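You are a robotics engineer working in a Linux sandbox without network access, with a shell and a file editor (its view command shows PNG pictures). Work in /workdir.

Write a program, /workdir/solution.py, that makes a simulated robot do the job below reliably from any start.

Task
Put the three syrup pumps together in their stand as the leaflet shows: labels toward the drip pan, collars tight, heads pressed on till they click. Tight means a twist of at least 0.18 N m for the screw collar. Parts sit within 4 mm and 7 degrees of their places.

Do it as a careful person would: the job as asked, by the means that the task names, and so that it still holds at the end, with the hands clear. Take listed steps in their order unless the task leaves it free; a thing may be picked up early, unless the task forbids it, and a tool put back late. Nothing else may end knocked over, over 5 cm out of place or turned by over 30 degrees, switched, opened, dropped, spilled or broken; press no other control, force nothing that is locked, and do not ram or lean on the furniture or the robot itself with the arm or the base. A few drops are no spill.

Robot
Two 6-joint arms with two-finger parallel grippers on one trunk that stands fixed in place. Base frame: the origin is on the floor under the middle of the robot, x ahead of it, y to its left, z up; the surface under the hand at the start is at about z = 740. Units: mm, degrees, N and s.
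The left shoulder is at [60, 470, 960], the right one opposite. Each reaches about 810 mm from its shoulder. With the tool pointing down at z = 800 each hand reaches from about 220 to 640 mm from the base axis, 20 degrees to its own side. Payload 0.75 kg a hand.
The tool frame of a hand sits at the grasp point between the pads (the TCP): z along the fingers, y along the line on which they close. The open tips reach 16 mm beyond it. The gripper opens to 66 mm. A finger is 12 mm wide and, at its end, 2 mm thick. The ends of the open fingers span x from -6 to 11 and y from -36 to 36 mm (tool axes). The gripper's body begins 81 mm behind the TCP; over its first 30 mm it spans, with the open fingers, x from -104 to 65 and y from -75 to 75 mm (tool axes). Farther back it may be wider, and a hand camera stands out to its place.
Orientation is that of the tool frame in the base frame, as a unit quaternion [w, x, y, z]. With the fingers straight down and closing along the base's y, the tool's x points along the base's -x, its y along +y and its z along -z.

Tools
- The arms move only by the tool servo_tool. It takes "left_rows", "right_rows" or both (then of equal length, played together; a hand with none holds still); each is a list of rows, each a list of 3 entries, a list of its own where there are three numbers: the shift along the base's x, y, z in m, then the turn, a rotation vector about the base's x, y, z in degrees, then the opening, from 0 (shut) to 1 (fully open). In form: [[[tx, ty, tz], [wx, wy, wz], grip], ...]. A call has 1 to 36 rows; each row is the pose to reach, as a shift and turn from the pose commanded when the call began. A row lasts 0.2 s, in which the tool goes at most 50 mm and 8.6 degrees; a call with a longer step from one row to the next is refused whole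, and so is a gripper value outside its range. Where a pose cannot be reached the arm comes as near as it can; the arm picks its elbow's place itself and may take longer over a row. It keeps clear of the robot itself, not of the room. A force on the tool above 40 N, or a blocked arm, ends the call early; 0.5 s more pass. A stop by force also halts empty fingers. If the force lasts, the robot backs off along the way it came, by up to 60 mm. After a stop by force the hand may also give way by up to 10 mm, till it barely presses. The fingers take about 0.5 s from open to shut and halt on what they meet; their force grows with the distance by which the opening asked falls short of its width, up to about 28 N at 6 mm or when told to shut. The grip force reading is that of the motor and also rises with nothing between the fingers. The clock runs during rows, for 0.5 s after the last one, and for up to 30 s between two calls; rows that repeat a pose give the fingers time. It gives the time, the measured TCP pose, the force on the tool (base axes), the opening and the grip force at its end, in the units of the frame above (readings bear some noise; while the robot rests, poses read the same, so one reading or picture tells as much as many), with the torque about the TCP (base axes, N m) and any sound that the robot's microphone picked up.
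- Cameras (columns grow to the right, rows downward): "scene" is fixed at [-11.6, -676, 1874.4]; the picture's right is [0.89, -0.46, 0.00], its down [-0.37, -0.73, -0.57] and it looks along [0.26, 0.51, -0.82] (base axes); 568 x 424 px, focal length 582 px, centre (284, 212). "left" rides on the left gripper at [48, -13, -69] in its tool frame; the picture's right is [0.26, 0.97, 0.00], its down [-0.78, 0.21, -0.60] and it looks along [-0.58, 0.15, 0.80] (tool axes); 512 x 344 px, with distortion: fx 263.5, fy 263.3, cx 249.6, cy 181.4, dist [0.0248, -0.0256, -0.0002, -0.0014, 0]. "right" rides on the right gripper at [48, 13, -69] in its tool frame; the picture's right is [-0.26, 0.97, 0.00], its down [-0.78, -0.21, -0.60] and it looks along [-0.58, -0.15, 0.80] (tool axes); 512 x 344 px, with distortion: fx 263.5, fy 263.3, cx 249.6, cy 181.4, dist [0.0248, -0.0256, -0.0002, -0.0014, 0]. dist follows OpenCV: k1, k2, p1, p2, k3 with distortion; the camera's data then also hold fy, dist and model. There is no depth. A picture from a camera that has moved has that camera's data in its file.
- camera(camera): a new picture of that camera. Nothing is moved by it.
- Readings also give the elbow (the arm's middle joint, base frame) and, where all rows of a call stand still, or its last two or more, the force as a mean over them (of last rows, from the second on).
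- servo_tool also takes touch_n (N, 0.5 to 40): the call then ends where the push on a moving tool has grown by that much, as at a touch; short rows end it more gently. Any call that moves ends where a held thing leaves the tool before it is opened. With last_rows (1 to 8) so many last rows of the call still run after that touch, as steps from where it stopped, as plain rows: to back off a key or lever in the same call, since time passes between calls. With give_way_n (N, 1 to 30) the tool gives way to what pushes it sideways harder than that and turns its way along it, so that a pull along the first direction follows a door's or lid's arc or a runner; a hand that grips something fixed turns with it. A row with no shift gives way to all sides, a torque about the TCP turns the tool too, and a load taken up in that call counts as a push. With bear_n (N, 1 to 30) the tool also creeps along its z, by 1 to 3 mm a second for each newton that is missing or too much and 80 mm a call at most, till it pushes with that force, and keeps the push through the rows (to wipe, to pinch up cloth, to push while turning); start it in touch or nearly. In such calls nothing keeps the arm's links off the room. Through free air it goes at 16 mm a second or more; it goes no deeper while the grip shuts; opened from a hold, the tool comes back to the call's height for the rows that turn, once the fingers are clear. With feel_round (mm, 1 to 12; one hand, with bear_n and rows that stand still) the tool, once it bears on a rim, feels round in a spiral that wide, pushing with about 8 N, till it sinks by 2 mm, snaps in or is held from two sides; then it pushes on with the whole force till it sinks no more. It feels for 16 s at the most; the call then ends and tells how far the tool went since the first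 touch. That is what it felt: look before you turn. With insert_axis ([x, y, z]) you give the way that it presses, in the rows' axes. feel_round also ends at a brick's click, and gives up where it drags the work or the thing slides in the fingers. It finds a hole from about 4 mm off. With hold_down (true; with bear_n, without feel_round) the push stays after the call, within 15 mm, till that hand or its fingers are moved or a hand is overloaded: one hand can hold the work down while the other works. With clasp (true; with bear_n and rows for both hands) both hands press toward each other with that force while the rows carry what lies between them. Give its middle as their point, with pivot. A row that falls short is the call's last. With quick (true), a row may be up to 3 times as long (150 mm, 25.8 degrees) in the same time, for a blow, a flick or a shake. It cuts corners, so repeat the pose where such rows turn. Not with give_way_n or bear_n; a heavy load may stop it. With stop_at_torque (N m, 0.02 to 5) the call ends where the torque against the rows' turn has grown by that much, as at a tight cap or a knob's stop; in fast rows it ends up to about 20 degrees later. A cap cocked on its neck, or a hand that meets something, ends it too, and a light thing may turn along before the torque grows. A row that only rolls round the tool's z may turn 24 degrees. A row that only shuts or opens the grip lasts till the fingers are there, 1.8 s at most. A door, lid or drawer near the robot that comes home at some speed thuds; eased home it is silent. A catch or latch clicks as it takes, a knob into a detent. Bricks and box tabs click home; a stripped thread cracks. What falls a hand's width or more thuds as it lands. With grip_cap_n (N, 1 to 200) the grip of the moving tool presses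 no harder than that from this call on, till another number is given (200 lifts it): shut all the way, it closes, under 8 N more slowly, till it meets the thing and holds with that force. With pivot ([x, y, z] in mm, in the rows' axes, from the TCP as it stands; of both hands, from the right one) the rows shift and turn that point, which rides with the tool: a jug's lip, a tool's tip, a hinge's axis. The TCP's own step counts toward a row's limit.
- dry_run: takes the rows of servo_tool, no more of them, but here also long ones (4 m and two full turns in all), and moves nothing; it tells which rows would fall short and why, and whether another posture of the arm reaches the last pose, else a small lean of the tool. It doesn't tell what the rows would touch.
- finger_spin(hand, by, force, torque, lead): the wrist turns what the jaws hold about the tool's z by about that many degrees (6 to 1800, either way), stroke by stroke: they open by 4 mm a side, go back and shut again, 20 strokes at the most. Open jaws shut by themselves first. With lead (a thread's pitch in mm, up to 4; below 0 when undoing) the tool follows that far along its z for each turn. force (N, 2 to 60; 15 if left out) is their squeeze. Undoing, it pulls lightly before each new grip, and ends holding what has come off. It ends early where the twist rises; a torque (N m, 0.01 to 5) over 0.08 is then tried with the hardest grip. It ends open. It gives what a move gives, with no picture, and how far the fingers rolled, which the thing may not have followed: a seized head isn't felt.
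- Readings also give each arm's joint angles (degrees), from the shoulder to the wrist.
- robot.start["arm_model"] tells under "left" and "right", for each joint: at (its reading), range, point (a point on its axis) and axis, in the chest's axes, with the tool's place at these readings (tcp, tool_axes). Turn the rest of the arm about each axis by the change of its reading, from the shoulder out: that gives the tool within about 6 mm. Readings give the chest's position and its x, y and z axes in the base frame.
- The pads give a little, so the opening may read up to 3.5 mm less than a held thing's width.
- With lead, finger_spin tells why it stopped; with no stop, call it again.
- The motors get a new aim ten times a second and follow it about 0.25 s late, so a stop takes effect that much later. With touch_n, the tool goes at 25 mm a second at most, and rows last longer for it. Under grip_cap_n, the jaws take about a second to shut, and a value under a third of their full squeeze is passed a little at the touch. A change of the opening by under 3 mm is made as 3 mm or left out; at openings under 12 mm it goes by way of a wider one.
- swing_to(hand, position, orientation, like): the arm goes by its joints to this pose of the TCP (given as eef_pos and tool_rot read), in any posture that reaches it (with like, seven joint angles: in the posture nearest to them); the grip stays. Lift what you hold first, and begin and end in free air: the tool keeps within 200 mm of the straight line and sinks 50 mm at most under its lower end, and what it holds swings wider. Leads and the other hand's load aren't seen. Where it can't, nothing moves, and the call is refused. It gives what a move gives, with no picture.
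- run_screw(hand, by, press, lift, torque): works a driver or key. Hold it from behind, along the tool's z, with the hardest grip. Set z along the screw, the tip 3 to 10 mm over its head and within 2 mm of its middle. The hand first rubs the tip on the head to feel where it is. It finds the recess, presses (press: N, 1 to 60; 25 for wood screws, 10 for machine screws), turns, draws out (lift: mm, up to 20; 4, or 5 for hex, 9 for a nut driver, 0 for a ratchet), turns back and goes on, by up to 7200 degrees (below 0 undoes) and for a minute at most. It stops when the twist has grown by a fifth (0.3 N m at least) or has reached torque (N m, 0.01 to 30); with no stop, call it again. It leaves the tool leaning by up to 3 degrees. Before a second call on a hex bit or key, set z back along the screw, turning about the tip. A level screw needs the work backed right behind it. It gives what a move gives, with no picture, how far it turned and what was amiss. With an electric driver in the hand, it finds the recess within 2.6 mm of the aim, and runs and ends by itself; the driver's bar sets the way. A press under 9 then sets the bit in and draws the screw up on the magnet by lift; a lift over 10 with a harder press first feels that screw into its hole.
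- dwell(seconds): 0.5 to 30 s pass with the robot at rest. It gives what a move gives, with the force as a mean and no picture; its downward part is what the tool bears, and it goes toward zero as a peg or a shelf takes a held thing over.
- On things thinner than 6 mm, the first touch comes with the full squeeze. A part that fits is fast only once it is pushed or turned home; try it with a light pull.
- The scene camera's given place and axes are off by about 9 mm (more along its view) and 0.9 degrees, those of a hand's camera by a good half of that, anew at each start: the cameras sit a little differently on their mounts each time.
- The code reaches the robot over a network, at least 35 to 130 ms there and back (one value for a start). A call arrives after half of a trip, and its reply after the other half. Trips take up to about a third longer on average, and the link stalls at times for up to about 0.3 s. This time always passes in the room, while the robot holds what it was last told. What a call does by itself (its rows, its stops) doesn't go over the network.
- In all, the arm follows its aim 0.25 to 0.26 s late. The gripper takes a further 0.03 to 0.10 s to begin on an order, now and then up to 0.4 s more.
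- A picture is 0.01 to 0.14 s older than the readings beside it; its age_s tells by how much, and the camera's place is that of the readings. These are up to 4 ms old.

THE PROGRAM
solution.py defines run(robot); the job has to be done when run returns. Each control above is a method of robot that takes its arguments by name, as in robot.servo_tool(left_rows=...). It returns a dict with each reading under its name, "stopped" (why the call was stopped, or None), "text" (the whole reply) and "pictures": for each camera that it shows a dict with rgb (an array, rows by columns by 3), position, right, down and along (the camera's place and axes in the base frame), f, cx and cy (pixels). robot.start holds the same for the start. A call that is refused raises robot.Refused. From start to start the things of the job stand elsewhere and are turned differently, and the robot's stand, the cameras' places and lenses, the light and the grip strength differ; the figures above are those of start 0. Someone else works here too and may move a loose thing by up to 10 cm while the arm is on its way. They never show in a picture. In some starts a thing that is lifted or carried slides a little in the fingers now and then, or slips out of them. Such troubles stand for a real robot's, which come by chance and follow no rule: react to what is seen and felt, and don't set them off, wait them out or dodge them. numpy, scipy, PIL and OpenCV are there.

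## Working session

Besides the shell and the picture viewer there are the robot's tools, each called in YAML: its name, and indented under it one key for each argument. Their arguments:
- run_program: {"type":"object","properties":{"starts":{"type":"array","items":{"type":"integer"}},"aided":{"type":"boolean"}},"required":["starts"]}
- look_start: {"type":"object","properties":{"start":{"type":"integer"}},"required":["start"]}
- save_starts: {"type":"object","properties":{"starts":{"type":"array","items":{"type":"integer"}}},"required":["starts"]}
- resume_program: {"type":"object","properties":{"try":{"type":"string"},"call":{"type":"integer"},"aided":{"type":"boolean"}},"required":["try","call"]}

Start 0 reads:
time_s: 0.0
left_eef_pos: [331.9, 121.9, 1046.5]
left_tool_rot: [-0.007, 0.003, 1.0, 0.009]
left_force: [-0.2, -0.1, -0.4]
left_moment: [0.06, 0.01, 0.01]
left_gripper_width: 65.9
left_finger_force: 0.2
left_joint angles: [52.0, 17.4, 0.0, 69.2, 0.0, 94.7, 51.7]
left_elbow: [150.1, 354.0, 1227.8]
right_eef_pos: [320.3, -149.8, 1040.2]
right_tool_rot: [-0.006, -0.003, 1.0, -0.008]
right_force: [0.5, 0.1, 0.5]
right_moment: [0.01, 0.0, 0.0]
right_gripper_width: 65.9
right_finger_force: 0.1
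right_joint angles: [50.9, 11.2, 0.0, 79.4, 0.0, 90.6, 50.6]
right_elbow: [134.0, -379.1, 1242.9]
chest position: [0.1, 0.0, 960.1]
chest axes: [[1.0, 0.0, 0.0], [0.0, 1.0, 0.0], [0.0, 0.0, 1.0]]
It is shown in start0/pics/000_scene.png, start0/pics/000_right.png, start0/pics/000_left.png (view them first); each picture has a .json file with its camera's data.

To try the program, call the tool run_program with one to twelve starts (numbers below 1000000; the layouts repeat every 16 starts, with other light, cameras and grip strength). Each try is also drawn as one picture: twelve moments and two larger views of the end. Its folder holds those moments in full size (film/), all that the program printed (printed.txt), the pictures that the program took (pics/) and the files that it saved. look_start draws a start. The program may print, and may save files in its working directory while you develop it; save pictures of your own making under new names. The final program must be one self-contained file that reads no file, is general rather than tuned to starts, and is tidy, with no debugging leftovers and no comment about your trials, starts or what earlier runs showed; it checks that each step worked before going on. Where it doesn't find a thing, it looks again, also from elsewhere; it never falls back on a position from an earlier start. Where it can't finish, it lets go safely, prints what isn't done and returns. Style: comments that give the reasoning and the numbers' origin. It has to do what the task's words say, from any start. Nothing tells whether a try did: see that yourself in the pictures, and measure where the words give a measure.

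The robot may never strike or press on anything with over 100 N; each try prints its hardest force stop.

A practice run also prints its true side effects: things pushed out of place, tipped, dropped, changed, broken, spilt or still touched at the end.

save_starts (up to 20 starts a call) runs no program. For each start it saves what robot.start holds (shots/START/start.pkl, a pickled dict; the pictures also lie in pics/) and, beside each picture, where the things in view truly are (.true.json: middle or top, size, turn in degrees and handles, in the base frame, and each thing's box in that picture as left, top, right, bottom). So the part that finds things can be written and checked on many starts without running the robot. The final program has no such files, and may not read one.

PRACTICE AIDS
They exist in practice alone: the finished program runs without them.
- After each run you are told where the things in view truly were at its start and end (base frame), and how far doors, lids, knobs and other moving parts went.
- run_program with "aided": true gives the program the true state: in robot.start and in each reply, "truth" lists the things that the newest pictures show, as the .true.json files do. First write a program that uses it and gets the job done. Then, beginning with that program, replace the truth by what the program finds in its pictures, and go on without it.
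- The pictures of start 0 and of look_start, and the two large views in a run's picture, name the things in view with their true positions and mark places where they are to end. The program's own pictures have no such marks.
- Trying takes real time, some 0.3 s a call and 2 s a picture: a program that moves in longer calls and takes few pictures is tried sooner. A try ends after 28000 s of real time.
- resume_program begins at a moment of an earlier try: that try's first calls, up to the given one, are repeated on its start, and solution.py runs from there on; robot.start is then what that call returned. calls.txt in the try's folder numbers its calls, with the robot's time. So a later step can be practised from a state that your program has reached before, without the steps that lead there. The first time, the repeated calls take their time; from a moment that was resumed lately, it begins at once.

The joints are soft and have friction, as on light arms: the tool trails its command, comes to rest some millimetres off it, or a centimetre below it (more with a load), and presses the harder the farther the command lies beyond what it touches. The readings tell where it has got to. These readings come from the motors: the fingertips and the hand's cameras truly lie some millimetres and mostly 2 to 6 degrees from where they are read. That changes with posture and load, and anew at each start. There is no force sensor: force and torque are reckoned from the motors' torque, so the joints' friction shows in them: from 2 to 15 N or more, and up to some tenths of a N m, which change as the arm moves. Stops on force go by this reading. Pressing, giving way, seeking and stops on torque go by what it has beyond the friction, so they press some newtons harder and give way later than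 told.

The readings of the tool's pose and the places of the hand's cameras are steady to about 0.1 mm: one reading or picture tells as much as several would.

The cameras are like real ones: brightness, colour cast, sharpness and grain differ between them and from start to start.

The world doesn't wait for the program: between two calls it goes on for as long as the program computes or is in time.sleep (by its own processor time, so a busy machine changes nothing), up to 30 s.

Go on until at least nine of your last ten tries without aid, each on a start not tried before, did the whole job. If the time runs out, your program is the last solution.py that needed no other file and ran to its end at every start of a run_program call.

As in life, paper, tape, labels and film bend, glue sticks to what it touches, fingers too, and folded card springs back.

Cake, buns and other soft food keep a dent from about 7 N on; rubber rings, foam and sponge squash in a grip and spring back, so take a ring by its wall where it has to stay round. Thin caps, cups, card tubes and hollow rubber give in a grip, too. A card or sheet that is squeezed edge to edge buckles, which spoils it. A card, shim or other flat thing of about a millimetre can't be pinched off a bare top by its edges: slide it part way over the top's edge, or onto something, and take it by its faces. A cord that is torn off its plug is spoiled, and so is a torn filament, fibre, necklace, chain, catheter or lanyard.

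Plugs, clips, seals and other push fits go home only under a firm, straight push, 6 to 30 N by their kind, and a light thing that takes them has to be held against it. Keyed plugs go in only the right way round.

```bash
cd /workdir; ls -laR . | head -50; cat start0/pics/*.json; nproc; free -g; python3 -c "import cv2, scipy, numpy; print(cv2.__version__, scipy.__version__, numpy.__version__)"
```

```text
.:
total 16
drwxr-xr-x  4 agent agent 4096 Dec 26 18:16 .
drwxr-xr-x 22 root  root  4096 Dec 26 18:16 ..
drwxr-xr-x  2 agent agent 4096 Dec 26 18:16 pics
drwxr-xr-x  3 agent agent 4096 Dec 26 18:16 start0

./pics:
total 8
drwxr-xr-x 2 agent agent 4096 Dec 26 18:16 .
drwxr-xr-x 4 agent agent 4096 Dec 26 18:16 ..

./start0:
total 12
drwxr-xr-x 3 agent agent 4096 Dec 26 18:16 .
drwxr-xr-x 4 agent agent 4096 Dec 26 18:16 ..
drwxr-xr-x 2 agent agent 4096 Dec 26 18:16 pics

./start0/pics:
total 932
drwxr-xr-x 2 agent agent   4096 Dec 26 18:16 .
drwxr-xr-x 3 agent agent   4096 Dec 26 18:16 ..
-rw-r--r-- 1 agent agent    274 Jan  1  1970 000_left.json
-rw-r--r-- 1 agent agent 234417 Jan  1  1970 000_left.png
-rw-r--r-- 1 agent agent    278 Jan  1  1970 000_right.json
-rw-r--r-- 1 agent agent 246720 Jan  1  1970 000_right.png
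-rw-r--r-- 1 agent agent    194 Jan  1  1970 000_scene.json
-rw-r--r-- 1 agent agent 443846 Jan  1  1970 000_scene.png
{"position": [285.2, 108.0, 1116.5], "right": [-0.2521, 0.9675, 0.02], "down": [0.7856, 0.1926, 0.5881], "along": [0.5652, 0.1639, -0.8086], "f": 263.5, "cx": 249.6, "cy": 181.4, "fy": 263.3, "dist": [0.0248, -0.0256, -0.0002, -0.0014, 0], "model": "radial", "age_s": 0.123}{"position": [273.1, -135.6, 1110.6], "right": [0.2497, 0.9681, -0.0204], "down": [0.7855, -0.1902, 0.5889], "along": [0.5662, -0.1631, -0.808], "f": 263.5, "cx": 249.6, "cy": 181.4, "fy": 263.3, "dist": [0.0248, -0.0256, -0.0002, -0.0014, 0], "model": "radial", "age_s": 0.096}{"position": [-11.6, -676.0, 1874.4], "right": [0.8893, -0.4573, 0.0], "down": [-0.3748, -0.7289, -0.5729], "along": [0.262, 0.5095, -0.8196], "f": 582.5, "cx": 284.0, "cy": 212.0, "age_s": 0.1}2
               total        used        free      shared  buff/cache   available
Mem:               3           0           3           0           0           3
Swap:              0           0           0
4.12.0 1.16.1 2.3.5
```

View /workdir/start0/pics/000_scene.png

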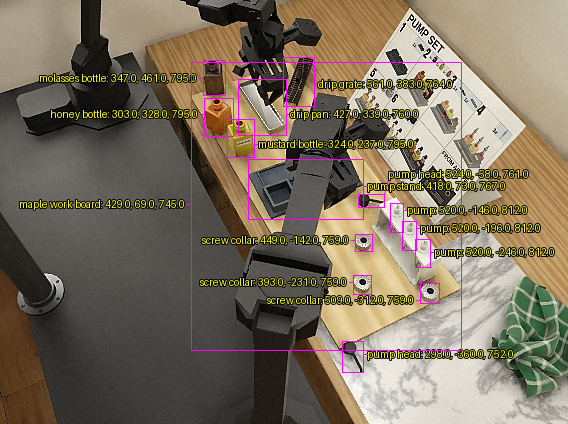

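View /workdir/start0/pics/000_right.png

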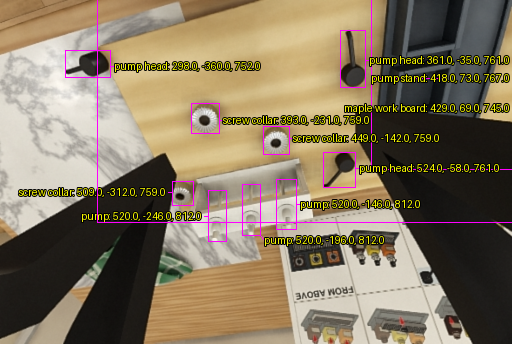

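View /workdir/start0/pics/000_left.png

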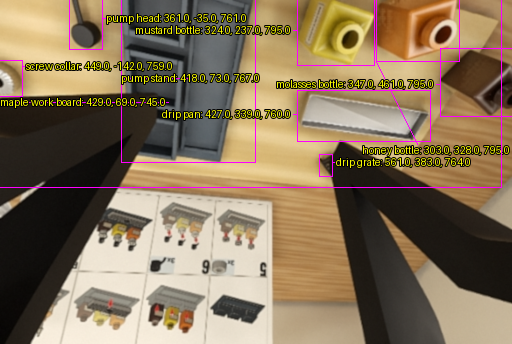

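save_starts:
  starts: [0,1,2,3,4,5,6,7,8,9,10,11,12,13,14,15]

```text
shots/0: start.pkl, pics/000_scene.true.json, pics/000_right.true.json, pics/000_left.true.json
shots/1: start.pkl, pics/000_scene.true.json, pics/000_right.true.json, pics/000_left.true.json
shots/2: start.pkl, pics/000_scene.true.json, pics/000_right.true.json, pics/000_left.true.json
shots/3: start.pkl, pics/000_scene.true.json, pics/000_right.true.json, pics/000_left.true.json
shots/4: start.pkl, pics/000_scene.true.json, pics/000_right.true.json, pics/000_left.true.json
shots/5: start.pkl, pics/000_scene.true.json, pics/000_right.true.json, pics/000_left.true.json
shots/6: start.pkl, pics/000_scene.true.json, pics/000_right.true.json, pics/000_left.true.json
shots/7: start.pkl, pics/000_scene.true.json, pics/000_right.true.json, pics/000_left.true.json
shots/8: start.pkl, pics/000_scene.true.json, pics/000_right.true.json, pics/000_left.true.json
shots/9: start.pkl, pics/000_scene.true.json, pics/000_right.true.json, pics/000_left.true.json
shots/10: start.pkl, pics/000_scene.true.json, pics/000_right.true.json, pics/000_left.true.json
shots/11: start.pkl, pics/000_scene.true.json, pics/000_right.true.json, pics/000_left.true.json
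shots/12: start.pkl, pics/000_scene.true.json, pics/000_right.true.json, pics/000_left.true.json
shots/13: start.pkl, pics/000_scene.true.json, pics/000_right.true.json, pics/000_left.true.json
shots/14: start.pkl, pics/000_scene.true.json, pics/000_right.true.json, pics/000_left.true.json
shots/15: start.pkl, pics/000_scene.true.json, pics/000_right.true.json, pics/000_left.true.json
```

look_start:
  start: 1

```text
time_s: 0.0
left_eef_pos: [328.5, 130.9, 1002.0]
left_tool_rot: [-0.007, 0.002, 1.0, 0.008]
left_force: [-0.2, 0.4, 0.5]
left_moment: [0.04, 0.0, 0.05]
left_gripper_width: 66.0
left_finger_force: 0.1
left_joint angles: [51.6, 15.7, 0.0, 80.2, 0.1, 85.3, 51.4]
left_elbow: [146.1, 360.9, 1233.0]
right_eef_pos: [309.3, -170.9, 1072.0]
right_tool_rot: [-0.006, -0.002, 1.0, -0.008]
right_force: [0.7, -0.2, -0.9]
right_moment: [0.0, -0.01, -0.02]
right_gripper_width: 66.0
right_finger_force: 0.0
right_joint angles: [50.2, 6.7, 0.0, 79.3, 0.0, 95.1, 49.9]
right_elbow: [120.1, -398.0, 1251.0]
chest position: [-0.0, 0.0, 960.0]
chest axes: [[1.0, 0.0, 0.0], [0.0, 1.0, 0.0], [0.0, 0.0, 1.0]]
pictures: runs/002_start1/pics/000_scene.png, runs/002_start1/pics/000_right.png, runs/002_start1/pics/000_left.png
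```

```bash
cd /workdir; ls -R shots/0 runs; cat shots/0/pics/000_scene.true.json; echo; python3 -c "
import pickle
d=pickle.load(open('shots/0/start.pkl','rb'))
for k,v in d.items():
    if k=='pictures':
        for c,p in v.items(): print(c,{a:(b if a!='rgb' else b.shape) for a,b in p.items()})
    else: print(k,v)
"
```

```text
runs:
002_start1

runs/002_start1:
pics

runs/002_start1/pics:
000_left.json
000_left.png
000_right.json
000_right.png
000_scene.json
000_scene.png

shots/0:
pics
start.pkl

shots/0/pics:
000_left.json
000_left.png
000_left.true.json
000_right.json
000_right.png
000_right.true.json
000_scene.json
000_scene.png
000_scene.true.json
{"time_s": 0.0, "things": [{"name": "pump stand", "centre": [418.0, 73.0, 767.0], "size": [240.0, 140.0, 34.0], "yaw": 177.0, "tilt": 0, "foot_top_z": [750.0, 784.0], "box": [248, 159, 363, 219]}, {"name": "honey bottle", "centre": [303.0, 328.0, 795.0], "size": [50.0, 50.0, 90.0], "yaw": 117.0, "tilt": 0, "foot_top_z": [750.0, 840.0], "box": [204, 98, 233, 136]}, {"name": "pump", "centre": [520.0, -146.0, 812.0], "size": [26.0, 26.0, 108.0], "yaw": -90.0, "tilt": 0, "foot_top_z": [758.0, 866.0], "box": [390, 203, 403, 232]}, {"name": "mustard bottle", "centre": [324.0, 237.0, 795.0], "size": [50.0, 50.0, 90.0], "yaw": -4.0, "tilt": 0, "foot_top_z": [750.0, 840.0], "box": [227, 119, 254, 157]}, {"name": "pump", "centre": [520.0, -196.0, 812.0], "size": [26.0, 26.0, 108.0], "yaw": -90.0, "tilt": 0, "foot_top_z": [758.0, 866.0], "box": [402, 221, 416, 250]}, {"name": "molasses bottle", "centre": [347.0, 461.0, 795.0], "size": [50.0, 50.0, 90.0], "yaw": -112.0, "tilt": 0, "foot_top_z": [750.0, 840.0], "box": [203, 60, 225, 95]}, {"name": "pump", "centre": [520.0, -246.0, 812.0], "size": [26.0, 26.0, 108.0], "yaw": -90.0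, "tilt": 0, "foot_top_z": [758.0, 866.0], "box": [415, 239, 430, 267]}, {"name": "drip pan", "centre": [427.0, 339.0, 760.0], "size": [190.0, 48.0, 20.0], "yaw": -90.0, "tilt": 0, "foot_top_z": [750.0, 770.0], "box": [238, 79, 286, 135]}, {"name": "drip grate", "centre": [561.0, 383.0, 764.0], "size": [180.0, 40.0, 28.0], "yaw": -132.0, "tilt": 0, "foot_top_z": [750.0, 778.0], "box": [283, 57, 314, 106]}, {"name": "screw collar", "centre": [449.0, -142.0, 759.0], "size": [36.0, 36.0, 18.0], "yaw": -172.0, "tilt": 0, "foot_top_z": [750.0, 768.0], "box": [355, 234, 372, 251]}, {"name": "pump head", "centre": [361.0, -35.0, 761.0], "size": [25.0, 65.0, 22.0], "yaw": -84.0, "tilt": 0, "foot_top_z": [750.0, 772.0]}, {"name": "screw collar", "centre": [509.0, -312.0, 759.0], "size": [36.0, 36.0, 18.0], "yaw": -90.0, "tilt": 0, "foot_top_z": [750.0, 768.0], "box": [420, 283, 439, 303]}, {"name": "pump head", "centre": [524.0, -58.0, 761.0], "size": [25.0, 65.0, 22.0], "yaw": 49.0, "tilt": 0, "foot_top_z": [750.0, 772.0], "box": [358, 194, 384, 207]}, {"name": "screw collar", "centre": [393.0, -231.0, 759.0], "size": [36.0, 36.0, 18.0], "yaw": 144.0, "tilt": 0, "foot_top_z": [750.0, 768.0], "box": [353, 275, 371, 294]}, {"name": "pump head", "centre": [298.0, -360.0, 752.0], "size": [25.0, 65.0, 22.0], "yaw": 2.0, "tilt": 20, "foot_top_z": [730.0, 773.0], "box": [342, 341, 363, 372]}, {"name": "maple work board", "centre": [429.0, 69.0, 745.0], "size": [800.0, 300.0, 10.0], "yaw": -90.0, "tilt": 0, "foot_top_z": [740.0, 750.0], "box": [191, 62, 461, 350]}]}
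stopped None
text time_s: 0.0
left_eef_pos: [331.9, 121.9, 1046.5]
left_tool_rot: [-0.007, 0.003, 1.0, 0.009]
left_force: [-0.2, -0.1, -0.4]
left_moment: [0.06, 0.01, 0.01]
left_gripper_width: 65.9
left_finger_force: 0.2
left_joint angles: [52.0, 17.4, 0.0, 69.2, 0.0, 94.7, 51.7]
left_elbow: [150.1, 354.0, 1227.8]
right_eef_pos: [320.3, -149.8, 1040.2]
right_tool_rot: [-0.006, -0.003, 1.0, -0.008]
right_force: [0.5, 0.1, 0.5]
right_moment: [0.01, 0.0, 0.0]
right_gripper_width: 65.9
right_finger_force: 0.1
right_joint angles: [50.9, 11.2, 0.0, 79.4, 0.0, 90.6, 50.6]
right_elbow: [134.0, -379.1, 1242.9]
chest position: [0.1, 0.0, 960.1]
chest axes: [[1.0, 0.0, 0.0], [0.0, 1.0, 0.0], [0.0, 0.0, 1.0]]
time_s 0.0
left_eef_pos [331.9, 121.9, 1046.5]
left_tool_rot [-0.007, 0.003, 1.0, 0.009]
left_force [-0.2, -0.1, -0.4]
left_moment [0.06, 0.01, 0.01]
left_gripper_width 65.9
left_finger_force 0.2
left_joint angles [52.0, 17.4, 0.0, 69.2, 0.0, 94.7, 51.7]
left_elbow [150.1, 354.0, 1227.8]
right_eef_pos [320.3, -149.8, 1040.2]
right_tool_rot [-0.006, -0.003, 1.0, -0.008]
right_force [0.5, 0.1, 0.5]
right_moment [0.01, 0.0, 0.0]
right_gripper_width 65.9
right_finger_force 0.1
right_joint angles [50.9, 11.2, 0.0, 79.4, 0.0, 90.6, 50.6]
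right_elbow [134.0, -379.1, 1242.9]
chest position [0.1, 0.0, 960.1]
chest axes [[1.0, 0.0, 0.0], [0.0, 1.0, 0.0], [0.0, 0.0, 1.0]]
scene {'position': array([ -11.6, -676. , 1874.4]), 'right': array([ 0.8893, -0.4573,  0.    ]), 'down': array([-0.3748, -0.7289, -0.5729]), 'along': array([ 0.262 ,  0.5095, -0.8196]), 'f': 582.5, 'cx': 284.0, 'cy': 212.0, 'age_s': 0.1, 'rgb': (424, 568, 3)}
right {'position': array([ 273.1, -135.6, 1110.6]), 'right': array([ 0.2497,  0.9681, -0.0204]), 'down': array([ 0.7855, -0.1902,  0.5889]), 'along': array([ 0.5662, -0.1631, -0.808 ]), 'f': 263.5, 'cx': 249.6, 'cy': 181.4, 'fy': 263.3, 'dist': array([ 0.0248, -0.0256, -0.0002, -0.0014,  0.    ]), 'model': 'radial', 'age_s': 0.096, 'rgb': (344, 512, 3)}
left {'position': array([ 285.2,  108. , 1116.5]), 'right': array([-0.2521,  0.9675,  0.02  ]), 'down': array([0.7856, 0.1926, 0.5881]), 'along': array([ 0.5652,  0.1639, -0.8086]), 'f': 263.5, 'cx': 249.6, 'cy': 181.4, 'fy': 263.3, 'dist': array([ 0.0248, -0.0256, -0.0002, -0.0014,  0.    ]), 'model': 'radial', 'age_s': 0.123, 'rgb': (344, 512, 3)}
arm_model {'left': {'at': [51.99, 17.45, 0.0, 69.15, 0.04, 94.73, 51.68], 'range': [[-175.0, 175.0], [-104.0, 70.0], [0.0, 0.0], [2.0, 178.0], [-175.0, 175.0], [-105.0, 126.0], [-175.0, 175.0]], 'point': [[60.0, 470.0, -48.0], [60.0, 470.0, 0.0], [60.0, 470.0, 0.0], [150.4, 354.4, 268.3], [273.3, 197.1, 280.2], [334.8, 118.4, 286.2], [333.2, 120.3, 181.4]], 'axis': [[0.0, 0.0, -1.0], [0.7879, 0.6158, 0.0], [0.0, 0.0, 0.0], [0.7879, 0.6158, 0.0], [-0.6147, 0.7865, -0.0594], [0.7879, 0.6158, -0.0007], [0.0148, -0.0178, 0.9997]], 'slides': [False, False, False, False, False, False, False], 'tcp': [331.9, 122.0, 86.5], 'tool_axes': [[-0.9999, 0.0046, 0.0141], [0.0048, 0.9998, 0.0177], [-0.014, 0.0178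, -0.9997]]}, 'right': {'at': [50.91, 11.19, 0.0, 79.37, 0.01, 90.65, 50.56], 'range': [[-175.0, 175.0], [-104.0, 70.0], [0.0, 0.0], [2.0, 178.0], [-175.0, 175.0], [-105.0, 126.0], [-175.0, 175.0]], 'point': [[60.0, -470.0, -48.1], [60.0, -470.0, 0.0], [60.0, -470.0, 0.0], [133.5, -379.5, 282.7], [259.6, -224.3, 280.8], [322.7, -146.6, 279.8], [321.3, -148.3, 175.1]], 'axis': [[0.0, 0.0, 1.0], [-0.7761, 0.6306, 0.0], [0.0, 0.0, 0.0], [-0.7761, 0.6306, 0.0], [0.6305, 0.7761, -0.0098], [-0.7761, 0.6306, 0.0002], [-0.0135, -0.0162, -0.9998]], 'slides': [False, False, False, False, False, False, False], 'tcp': [320.1, -149.9, 80.1], 'tool_axes': [[-0.9999, -0.0051, 0.0128], [-0.0053, 0.9999, -0.0162], [-0.0127, -0.0162, -0.9998]]}}
```

View /workdir/runs/002_start1/pics/000_scene.png

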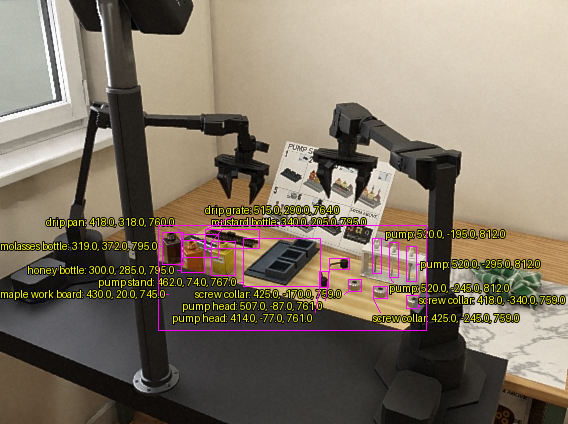

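```bash
cd /workdir; mkdir -p dev; cat > dev/mont.py <<'E'
import pickle, numpy as np, cv2, json
for cam in ['scene','left','right']:
    ims=[]
    for s in range(16):
        d=pickle.load(open(f'shots/{s}/start.pkl','rb'))
        im=d['pictures'][cam]['rgb'][:,:,::-1].copy()
        cv2.putText(im,str(s),(5,25),0,0.9,(0,0,255),2)
        ims.append(im)
        if cam=='scene':
            p=d['pictures'][cam]; print(s,im.shape,p['position'],p['along'],p['f'])
    for h in range(2):
        sub=ims[h*8:h*8+8]+[np.zeros_like(ims[0])]
        cv2.imwrite(f'dev/m_{cam}{h}.png',np.vstack([np.hstack(sub[i*3:i*3+3]) for i in range(3)]))
for s in range(16):
    th={}
    print('---',s)
    for cam in ['scene','left','right']:
        for t in json.load(open(f'shots/{s}/pics/000_{cam}.true.json'))['things']:
            th[(t['name'],tuple(t['centre']))]=t
    print('; '.join(f"{k[0]} {[int(v) for v in k[1]]} {t['yaw']:.0f}"+(f" T{t['tilt']}" if t['tilt'] else '') for k,t in sorted(th.items())))
E
python3 dev/mont.py
```

```text
0 (424, 568, 3) [ -11.6 -676.  1874.4] [ 0.262   0.5095 -0.8196] 582.5
1 (424, 568, 3) [-879.6 -644.4 1594.5] [ 0.8017  0.4227 -0.4226] 582.5
2 (424, 568, 3) [  97.2 -670.9 1823. ] [ 0.2212  0.5763 -0.7867] 582.5
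3 (424, 568, 3) [ -637.1 -1347.6  2252.5] [ 0.4561  0.6039 -0.6537] 582.5
4 (424, 568, 3) [ -224.2 -1085.4  2147.6] [ 0.347   0.5534 -0.7572] 582.5
5 (424, 568, 3) [   38.2 -1060.1  1503.4] [ 0.3514  0.7778 -0.5211] 582.5
6 (424, 568, 3) [-624.  -599.6 1784. ] [ 0.6604  0.425  -0.6191] 582.5
7 (424, 568, 3) [ -167.3 -1099.3  1455.4] [ 0.3992  0.7946 -0.4576] 582.5
8 (424, 568, 3) [ -451.6 -1461.5  2190.7] [ 0.3737  0.6727 -0.6385] 582.5
9 (424, 568, 3) [-681.4 -642.7 1741.3] [ 0.7085  0.4285 -0.5607] 582.5
10 (424, 568, 3) [   40.4 -1034.8  1456.5] [ 0.3399  0.8105 -0.477 ] 582.5
11 (424, 568, 3) [  135.4 -1106.9  1958.8] [ 0.2113  0.6844 -0.6979] 582.5
12 (424, 568, 3) [-779.8 -408.5 1799.8] [ 0.7451  0.3053 -0.593 ] 582.5
13 (424, 568, 3) [ -998.9 -1670.   2289.7] [ 0.5227  0.669  -0.5284] 582.5
14 (424, 568, 3) [-122.2 -946.5 2166. ] [ 0.3093  0.5383 -0.7839] 582.5
15 (424, 568, 3) [-155.5  221.8 2115.7] [ 0.3962 -0.1027 -0.9124] 582.5
--- 0
drip grate [561, 383, 764] -132; drip pan [427, 339, 760] -90; honey bottle [303, 328, 795] 117; maple work board [429, 69, 745] -90; molasses bottle [347, 461, 795] -112; mustard bottle [324, 237, 795] -4; pump [520, -246, 812] -90; pump [520, -196, 812] -90; pump [520, -146, 812] -90; pump head [298, -360, 752] 2 T20; pump head [361, -35, 761] -84; pump head [524, -58, 761] 49; pump stand [418, 73, 767] 177; screw collar [393, -231, 759] 144; screw collar [449, -142, 759] -172; screw collar [509, -312, 759] -90
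--- 1
drip grate [515, 290, 764] -90; drip pan [418, 318, 760] -100; honey bottle [300, 285, 795] -124; maple work board [430, 20, 745] -90; molasses bottle [319, 372, 795] 57; mustard bottle [340, 205, 795] -90; pump [520, -295, 812] -90; pump [520, -245, 812] -90; pump [520, -195, 812] -90; pump head [414, -77, 761] 124; pump head [505, -383, 752] -119 T1; pump head [507, -87, 761] -131; pump stand [462, 74, 767] -179; screw collar [418, -340, 759] -12; screw collar [425, -245, 759] -90; screw collar [425, -170, 759] -90
--- 2
drip grate [615, 448, 764] 60; drip pan [480, 390, 760] -90; honey bottle [369, 394, 795] 28; maple work board [480, 120, 745] -90; molasses bottle [344, 507, 795] -35; mustard bottle [339, 311, 795] -2; pump [570, -195, 812] -90; pump [570, -145, 812] -90; pump [570, -95, 812] -90; pump head [355, -133, 761] 92; pump head [418, -286, 752] 118 T1; pump head [605, -28, 761] -86; pump stand [452, 103, 767] 16; screw collar [426, -207, 759] -33; screw collar [433, -142, 759] -55; screw collar [496, -150, 759] -160
--- 3
drip grate [560, 340, 764] 24; drip pan [425, 284, 760] -90; honey bottle [540, 169, 795] -159; molasses bottle [354, 270, 795] 164; mustard bottle [351, 182, 795] 77; pump [512, -302, 812] -90; pump [513, -252, 812] -90; pump [513, -202, 812] -90; pump drainer [513, -252, 792] -90; pump head [304, -383, 764] -172 T26; pump head [415, -138, 761] -23; pump head [499, -95, 761] -71; pump stand [455, 26, 767] 174; screw collar [370, -364, 759] -41; screw collar [399, -270, 759] -123; screw collar [445, -211, 759] 178
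--- 4
drip grate [642, 295, 764] 80; drip pan [525, 340, 760] -90; honey bottle [421, 330, 795] -124; maple work board [523, 70, 745] -90; molasses bottle [382, 423, 795] 162; mustard bottle [434, 256, 795] -90; pump [611, -246, 812] -90; pump [611, -196, 812] -90; pump [611, -146, 812] -90; pump head [404, -112, 761] 50; pump head [421, -194, 761] -90; pump head [489, -373, 751] -78; pump stand [486, 82, 767] -73; screw collar [494, -313, 759] 33; screw collar [494, -130, 759] -47; screw collar [524, -256, 759] -178
--- 5
drip grate [605, 326, 764] -74; drip pan [510, 265, 760] 86; honey bottle [357, 282, 795] -94; maple work board [480, 20, 745] -90; molasses bottle [358, 365, 795] 107; mustard bottle [390, 205, 795] -90; pump [570, -295, 812] -90; pump [570, -245, 812] -90; pump [570, -195, 812] -90; pump head [328, -345, 761] -66; pump head [391, -148, 761] 102; pump head [403, -240, 761] 126; pump stand [512, 21, 767] -44; screw collar [475, -170, 759] -90; screw collar [494, -270, 759] 2; screw collar [519, -364, 759] 78
--- 6
drip grate [515, 340, 764] -90; drip pan [423, 397, 760] 98; honey bottle [340, 452, 795] -11; molasses bottle [575, 383, 795] 83; mustard bottle [302, 335, 795] -13; pump [520, -245, 812] -90; pump [520, -195, 812] -90; pump [520, -145, 812] -90; pump drainer [520, -195, 792] -90; pump head [301, -280, 761] 111; pump head [350, -110, 761] 99; pump head [501, -47, 761] 144; pump stand [380, 70, 767] -90; screw collar [415, -241, 759] 93; screw collar [436, -301, 759] -72; screw collar [436, -161, 759] -109
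--- 7
drip grate [560, 297, 764] -96; drip pan [433, 288, 760] -89; honey bottle [297, 410, 795] -89; molasses bottle [366, 365, 795] 101; mustard bottle [338, 277, 795] -150; pump [528, -196, 812] -89; pump [529, -296, 812] -89; pump [529, -246, 812] -89; pump drainer [529, -246, 792] -89; pump head [328, -226, 761] 93; pump head [338, -173, 761] -89; pump head [508, -381, 761] -58; pump stand [433, -8, 767] 135; screw collar [379, -272, 759] -90; screw collar [413, -185, 759] -155; screw collar [434, -350, 759] -134
--- 8
drip grate [557, 341, 764] -27; drip pan [430, 290, 760] -90; honey bottle [360, 319, 795] 92; maple work board [430, 20, 745] -90; molasses bottle [283, 222, 795] -101; mustard bottle [359, 208, 795] -18; pump [520, -295, 812] -90; pump [520, -245, 812] -90; pump [520, -195, 812] -90; pump head [308, -145, 761] 175; pump head [362, -183, 761] -2; pump head [369, -391, 752] 155 T1; pump stand [413, 15, 767] -20; screw collar [422, -186, 759] 127; screw collar [425, -245, 759] -90; screw collar [440, -341, 759] 43
--- 9
drip grate [596, 266, 764] 104; drip pan [480, 290, 760] -90; honey bottle [390, 290, 795] -90; molasses bottle [337, 369, 795] -67; mustard bottle [358, 212, 795] -24; pump [570, -295, 812] -90; pump [570, -245, 812] -90; pump [570, -195, 812] -90; pump drainer [570, -245, 792] -90; pump head [324, -15, 761] -114; pump head [379, -187, 761] -113; pump head [383, -389, 761] 24; pump stand [518, -31, 767] -166; screw collar [420, -248, 759] -77; screw collar [447, -190, 759] -93; screw collar [457, -310, 759] 155
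--- 10
drip grate [612, 335, 764] -84; drip pan [500, 433, 760] -79; honey bottle [390, 340, 795] -90; maple work board [480, 70, 745] -90; molasses bottle [383, 438, 795] -47; mustard bottle [390, 255, 795] -90; pump [570, -245, 812] -90; pump [570, -195, 812] -90; pump [570, -145, 812] -90; pump head [352, -122, 761] 17; pump head [380, -195, 761] -90; pump head [498, -343, 761] 6; pump stand [513, 74, 767] -161; screw collar [446, -263, 759] 147; screw collar [469, -183, 759] -156; screw collar [475, -120, 759] -90
--- 11
drip grate [623, 304, 764] -73; drip pan [529, 334, 760] -91; honey bottle [439, 335, 795] -91; molasses bottle [381, 430, 795] -46; mustard bottle [424, 242, 795] -163; pump [609, -253, 812] -91; pump [610, -203, 812] -91; pump [611, -153, 812] -91; pump drainer [610, -203, 792] -91; pump head [366, -306, 761] -84; pump head [420, -200, 761] -91; pump head [426, -140, 761] 117; pump stand [495, 58, 767] -75; screw collar [515, -201, 759] -91; screw collar [516, -126, 759] -91; screw collar [538, -300, 759] -123
--- 12
drip grate [505, 446, 764] 91; drip pan [430, 340, 760] -90; honey bottle [541, 244, 795] -164; molasses bottle [316, 441, 795] -30; mustard bottle [315, 294, 795] 91; pump [520, -245, 812] -90; pump [520, -195, 812] -90; pump [520, -145, 812] -90; pump drainer [520, -195, 792] -90; pump head [334, -104, 761] 139; pump head [362, -326, 761] -92; pump head [526, -40, 761] -132; pump stand [380, 70, 767] -90; screw collar [425, -120, 759] -90; screw collar [440, -289, 759] 162; screw collar [558, -314, 759] -9
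--- 13
drip grate [618, 483, 764] -173; drip pan [516, 357, 760] 5; honey bottle [470, 532, 795] 111; molasses bottle [379, 563, 795] -113; mustard bottle [354, 366, 795] 1; pump [570, -145, 812] -90; pump [570, -95, 812] -90; pump [570, -45, 812] -90; pump drainer [570, -95, 792] -90; pump head [364, -17, 761] 175; pump head [527, -260, 751] -62; pump head [586, 72, 761] -179; pump stand [475, 235, 767] 177; screw collar [475, -170, 759] -90; screw collar [475, -20, 759] -90; screw collar [481, -108, 759] 119
--- 14
drip grate [598, 317, 764] -98; drip pan [490, 303, 760] -91; honey bottle [400, 305, 795] -91; maple work board [484, 33, 745] -91; molasses bottle [355, 387, 795] -56; mustard bottle [344, 232, 795] 179; pump [566, -284, 812] -91; pump [568, -234, 812] -91; pump [569, -184, 812] -91; pump head [295, -303, 749] -90 T90; pump head [378, -230, 761] -91; pump head [395, -115, 761] 90; pump stand [454, 100, 767] 169; screw collar [446, -238, 759] -26; screw collar [456, -176, 759] -137; screw collar [471, -307, 759] -91
--- 15
drip grate [519, 243, 764] 105; drip pan [416, 349, 760] -90; honey bottle [309, 351, 795] -77; maple work board [417, 79, 745] -90; molasses bottle [520, 446, 795] 86; mustard bottle [326, 225, 795] -28; pump [507, -136, 812] -90; pump [508, -236, 812] -90; pump [508, -186, 812] -90; pump head [317, -123, 761] 96; pump head [318, -186, 761] -90; pump head [622, -277, 751] 14; pump stand [384, 34, 767] 6; screw collar [394, -123, 759] -131; screw collar [415, -298, 759] 145; screw collar [428, -219, 759] -36
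```

View /workdir/dev/m_scene0.png

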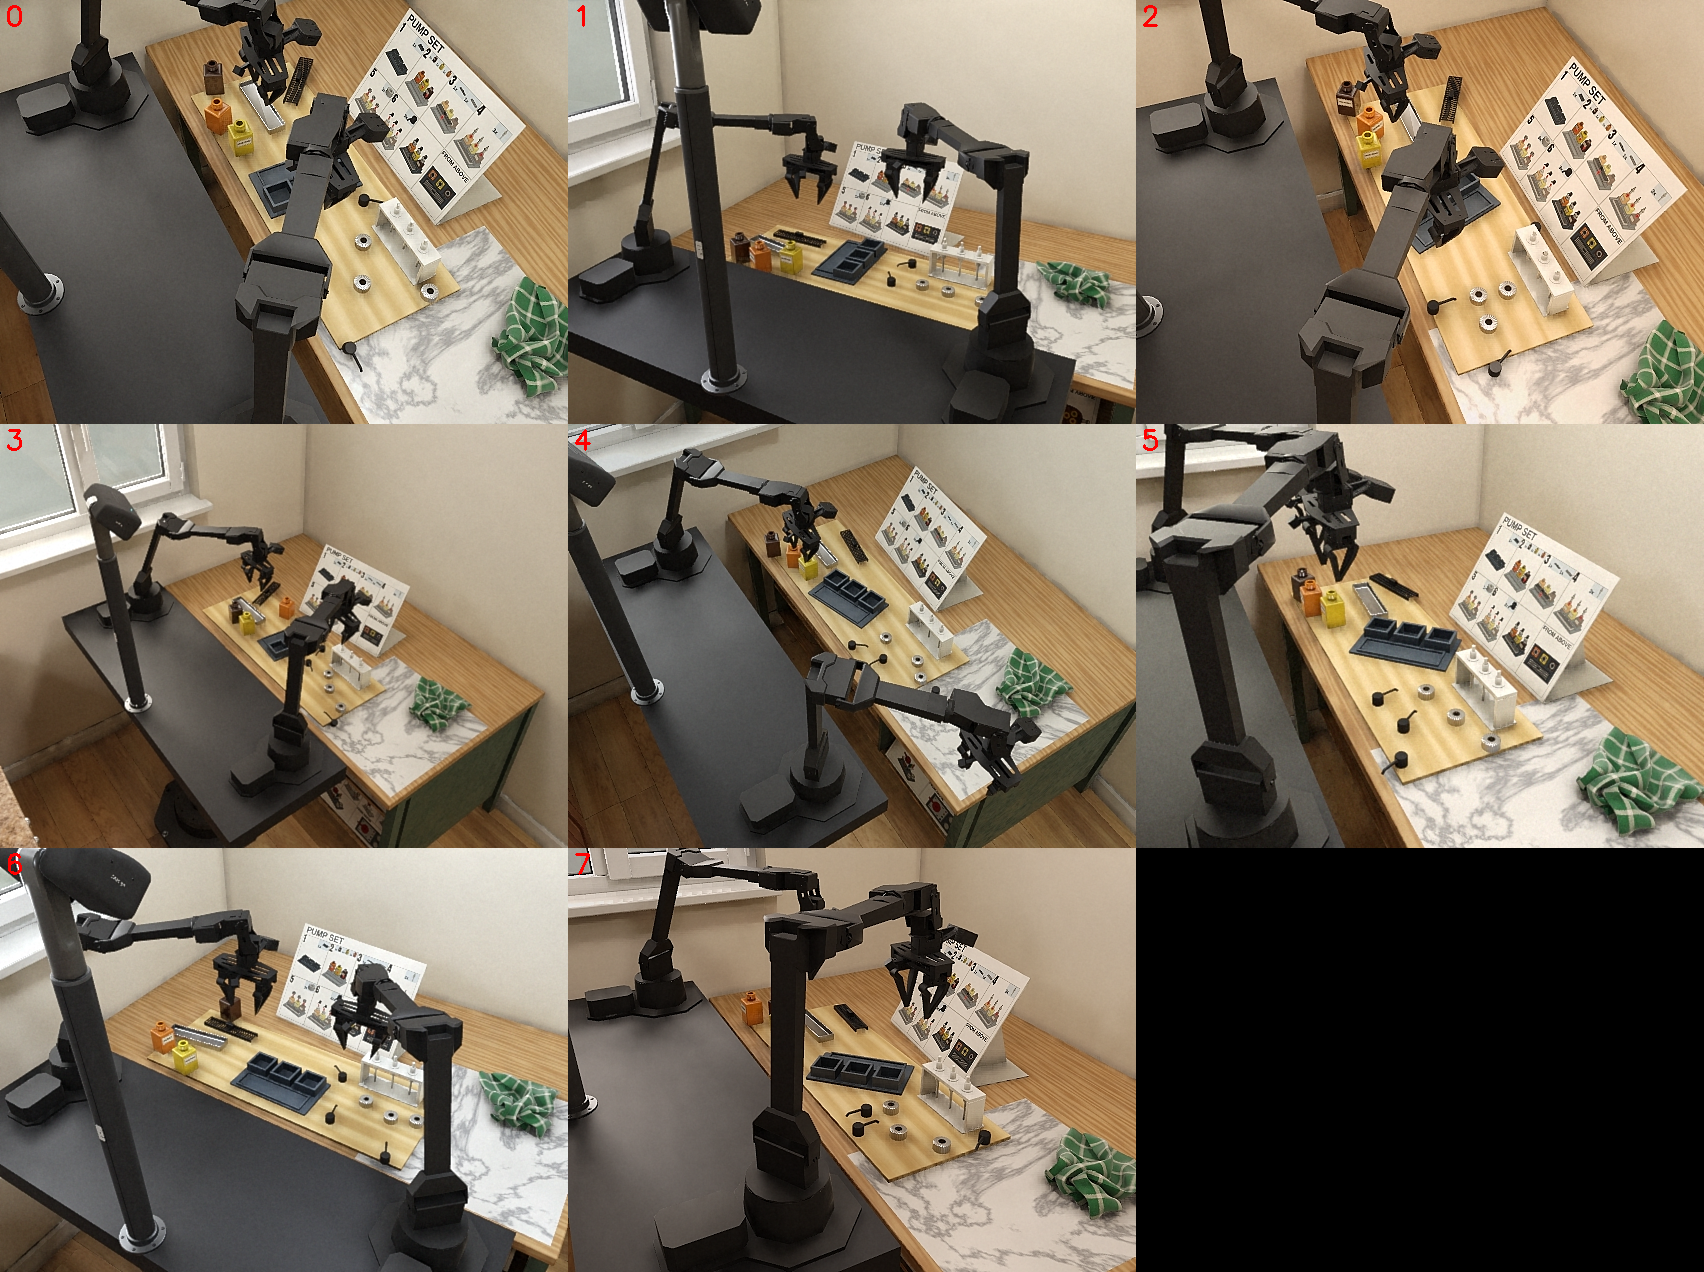

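View /workdir/dev/m_scene1.png

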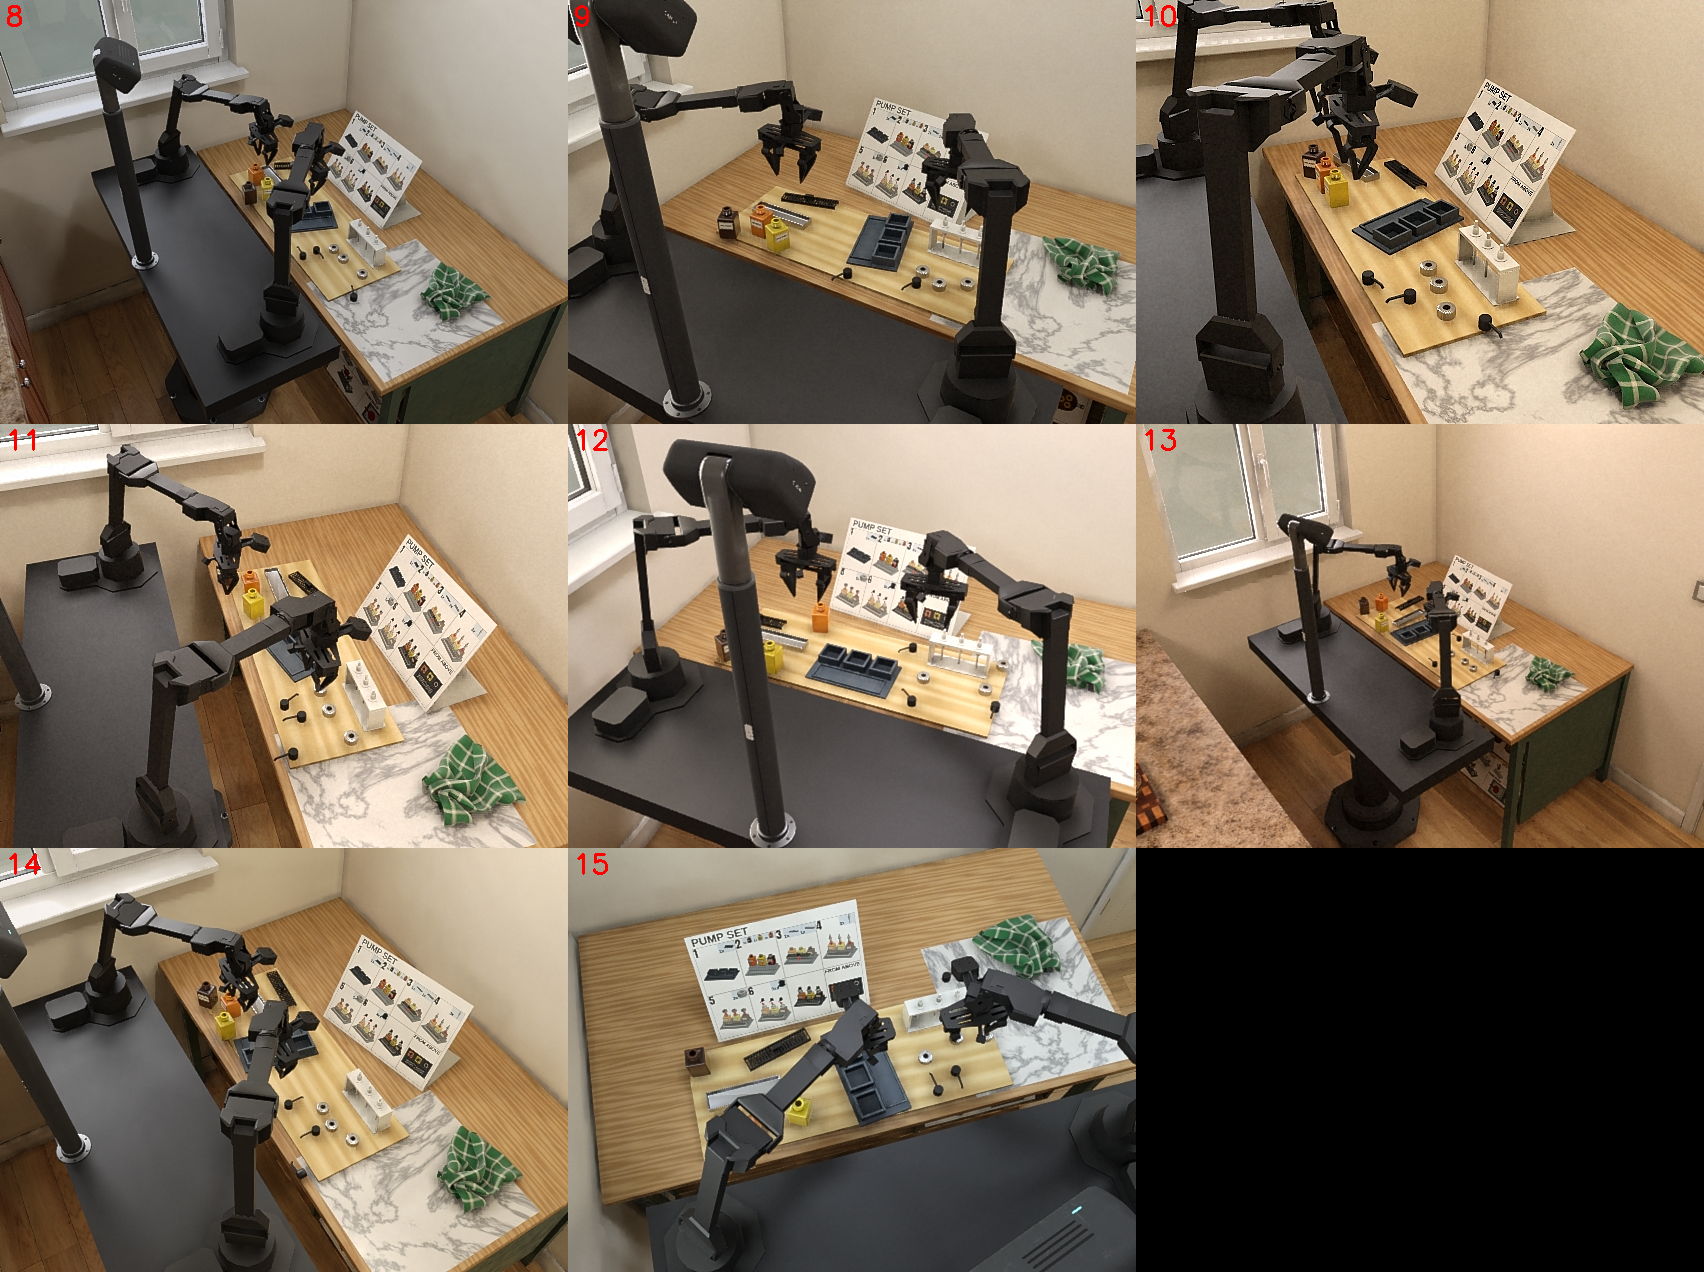

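View /workdir/dev/m_left0.png

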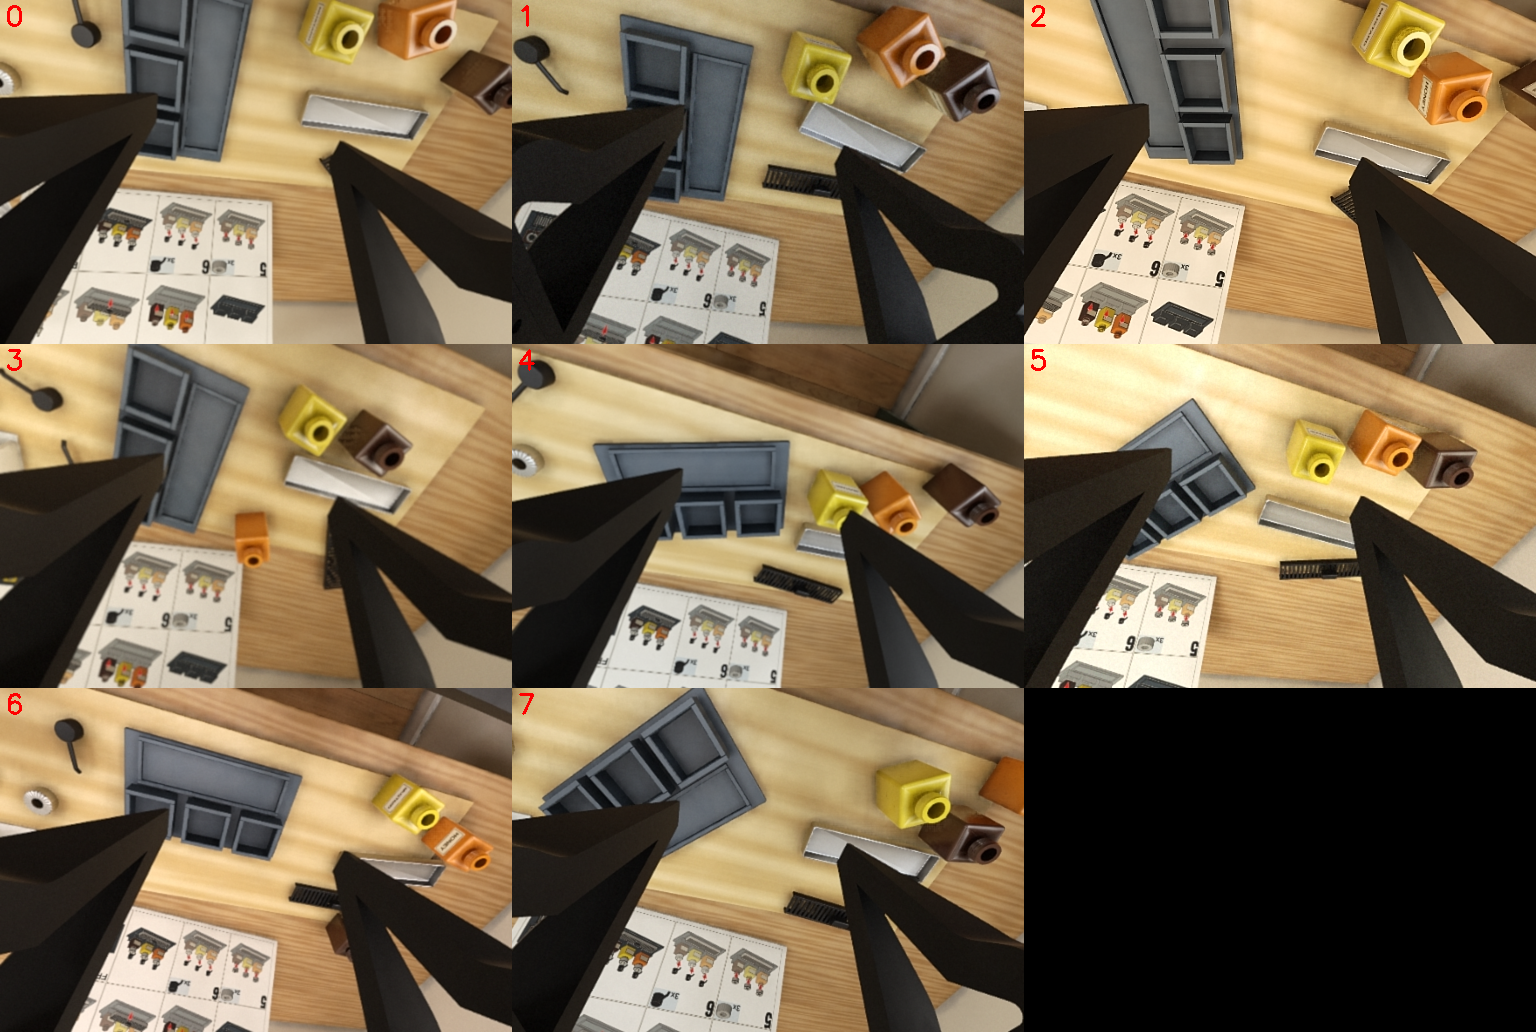

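```bash
cd /workdir; cat > dev/base.py <<'E'
import numpy as np, pickle, time
from scipy.spatial.transform import Rotation as Rot
np.set_printoptions(precision=2, suppress=True, linewidth=160)
def rv(v): return Rot.from_rotvec(np.radians(v)).as_matrix()
def vr(R): return np.degrees(Rot.from_matrix(R).as_rotvec())
DOWN=np.diag([-1.,1,-1])
def ori(yaw=0,pitch=0,roll=0): return rv([0,0,yaw])@rv([0,pitch,0])@rv([roll,0,0])@DOWN
class B:
    def __init__(s,robot):
        s.r=robot; s.last=dict(robot.start); s.grip={'left':1.,'right':1.}; s.log=[]
    def pose(s,h):
        q=s.last[h+'_tool_rot']; return np.array(s.last[h+'_eef_pos'],float), Rot.from_quat([*q[1:],q[0]]).as_matrix()
    def upd(s,r):
        s.last.update(r); return r
    def rel(s,h,d,w=(0,0,0),g=None,v=35,hold=0,**k):
        d=np.array(d,float); w=np.array(w,float)
        if g is not None: s.grip[h]=g
        n=int(max(1,np.ceil(np.linalg.norm(d)/v),np.ceil(np.linalg.norm(w)/7.5)))
        while n>34:
            s.rel(h,d/2,w/2,v=v,**k); d=d/2; w=w/2; n=int(np.ceil(n/2))
        rows=[[list(map(float,d*min(i,n)/n/1000)),list(map(float,w*min(i,n)/n)),s.grip[h]] for i in range(1,n+1+hold)]
        return s.upd(s.r.servo_tool(**{h+'_rows':rows},**k))
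    def go(s,h,p,R,n=1,**k):
        for i in range(n):
            p0,R0=s.pose(h)
            r=s.rel(h,np.array(p)-p0,vr(R@R0.T),**k)
            p1,R1=s.pose(h)
            print(h,'go err',p1-p,vr(R1@R.T),r['stopped'],r[h+'_force'],list(r.get('pictures',{})))
        return r
    def snap(s,h,tag=''):
        r=s.r.camera(camera=h)
        d={k:v for k,v in s.last.items() if k not in('pictures','arm_model')}
        d.update(r); d['tag']=tag; d['cam']=h
        s.log.append(d); return r
    def save(s):
        pickle.dump(dict(log=s.log,start=s.r.start),open('log.pkl','wb'))
E
cat dev/base.py > solution.py; cat >> solution.py <<'E'
def run(robot):
    b=B(robot)
    t=time.time()
    r=b.go('right',[330,-300,1040],ori(0),2); print(r['text']); print(r.keys(), time.time()-t)
    r=b.go('left',[400,150,1000],ori(0,-25),2)
    r=b.snap('left'); print(r['text'],r.keys(), time.time()-t)
    # leaflet close-ups: the camera looks between the open fingers
    for y in (200,110,20,-60):
        for z in (960,860):
            b.go('left',[520 if z>900 else 490,y,z],ori(0,-30),1)
            b.snap('left')
    b.go('left',[400,250,1000],ori(0,0),1)
    b.save()
E
```

```text
(no output)
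```

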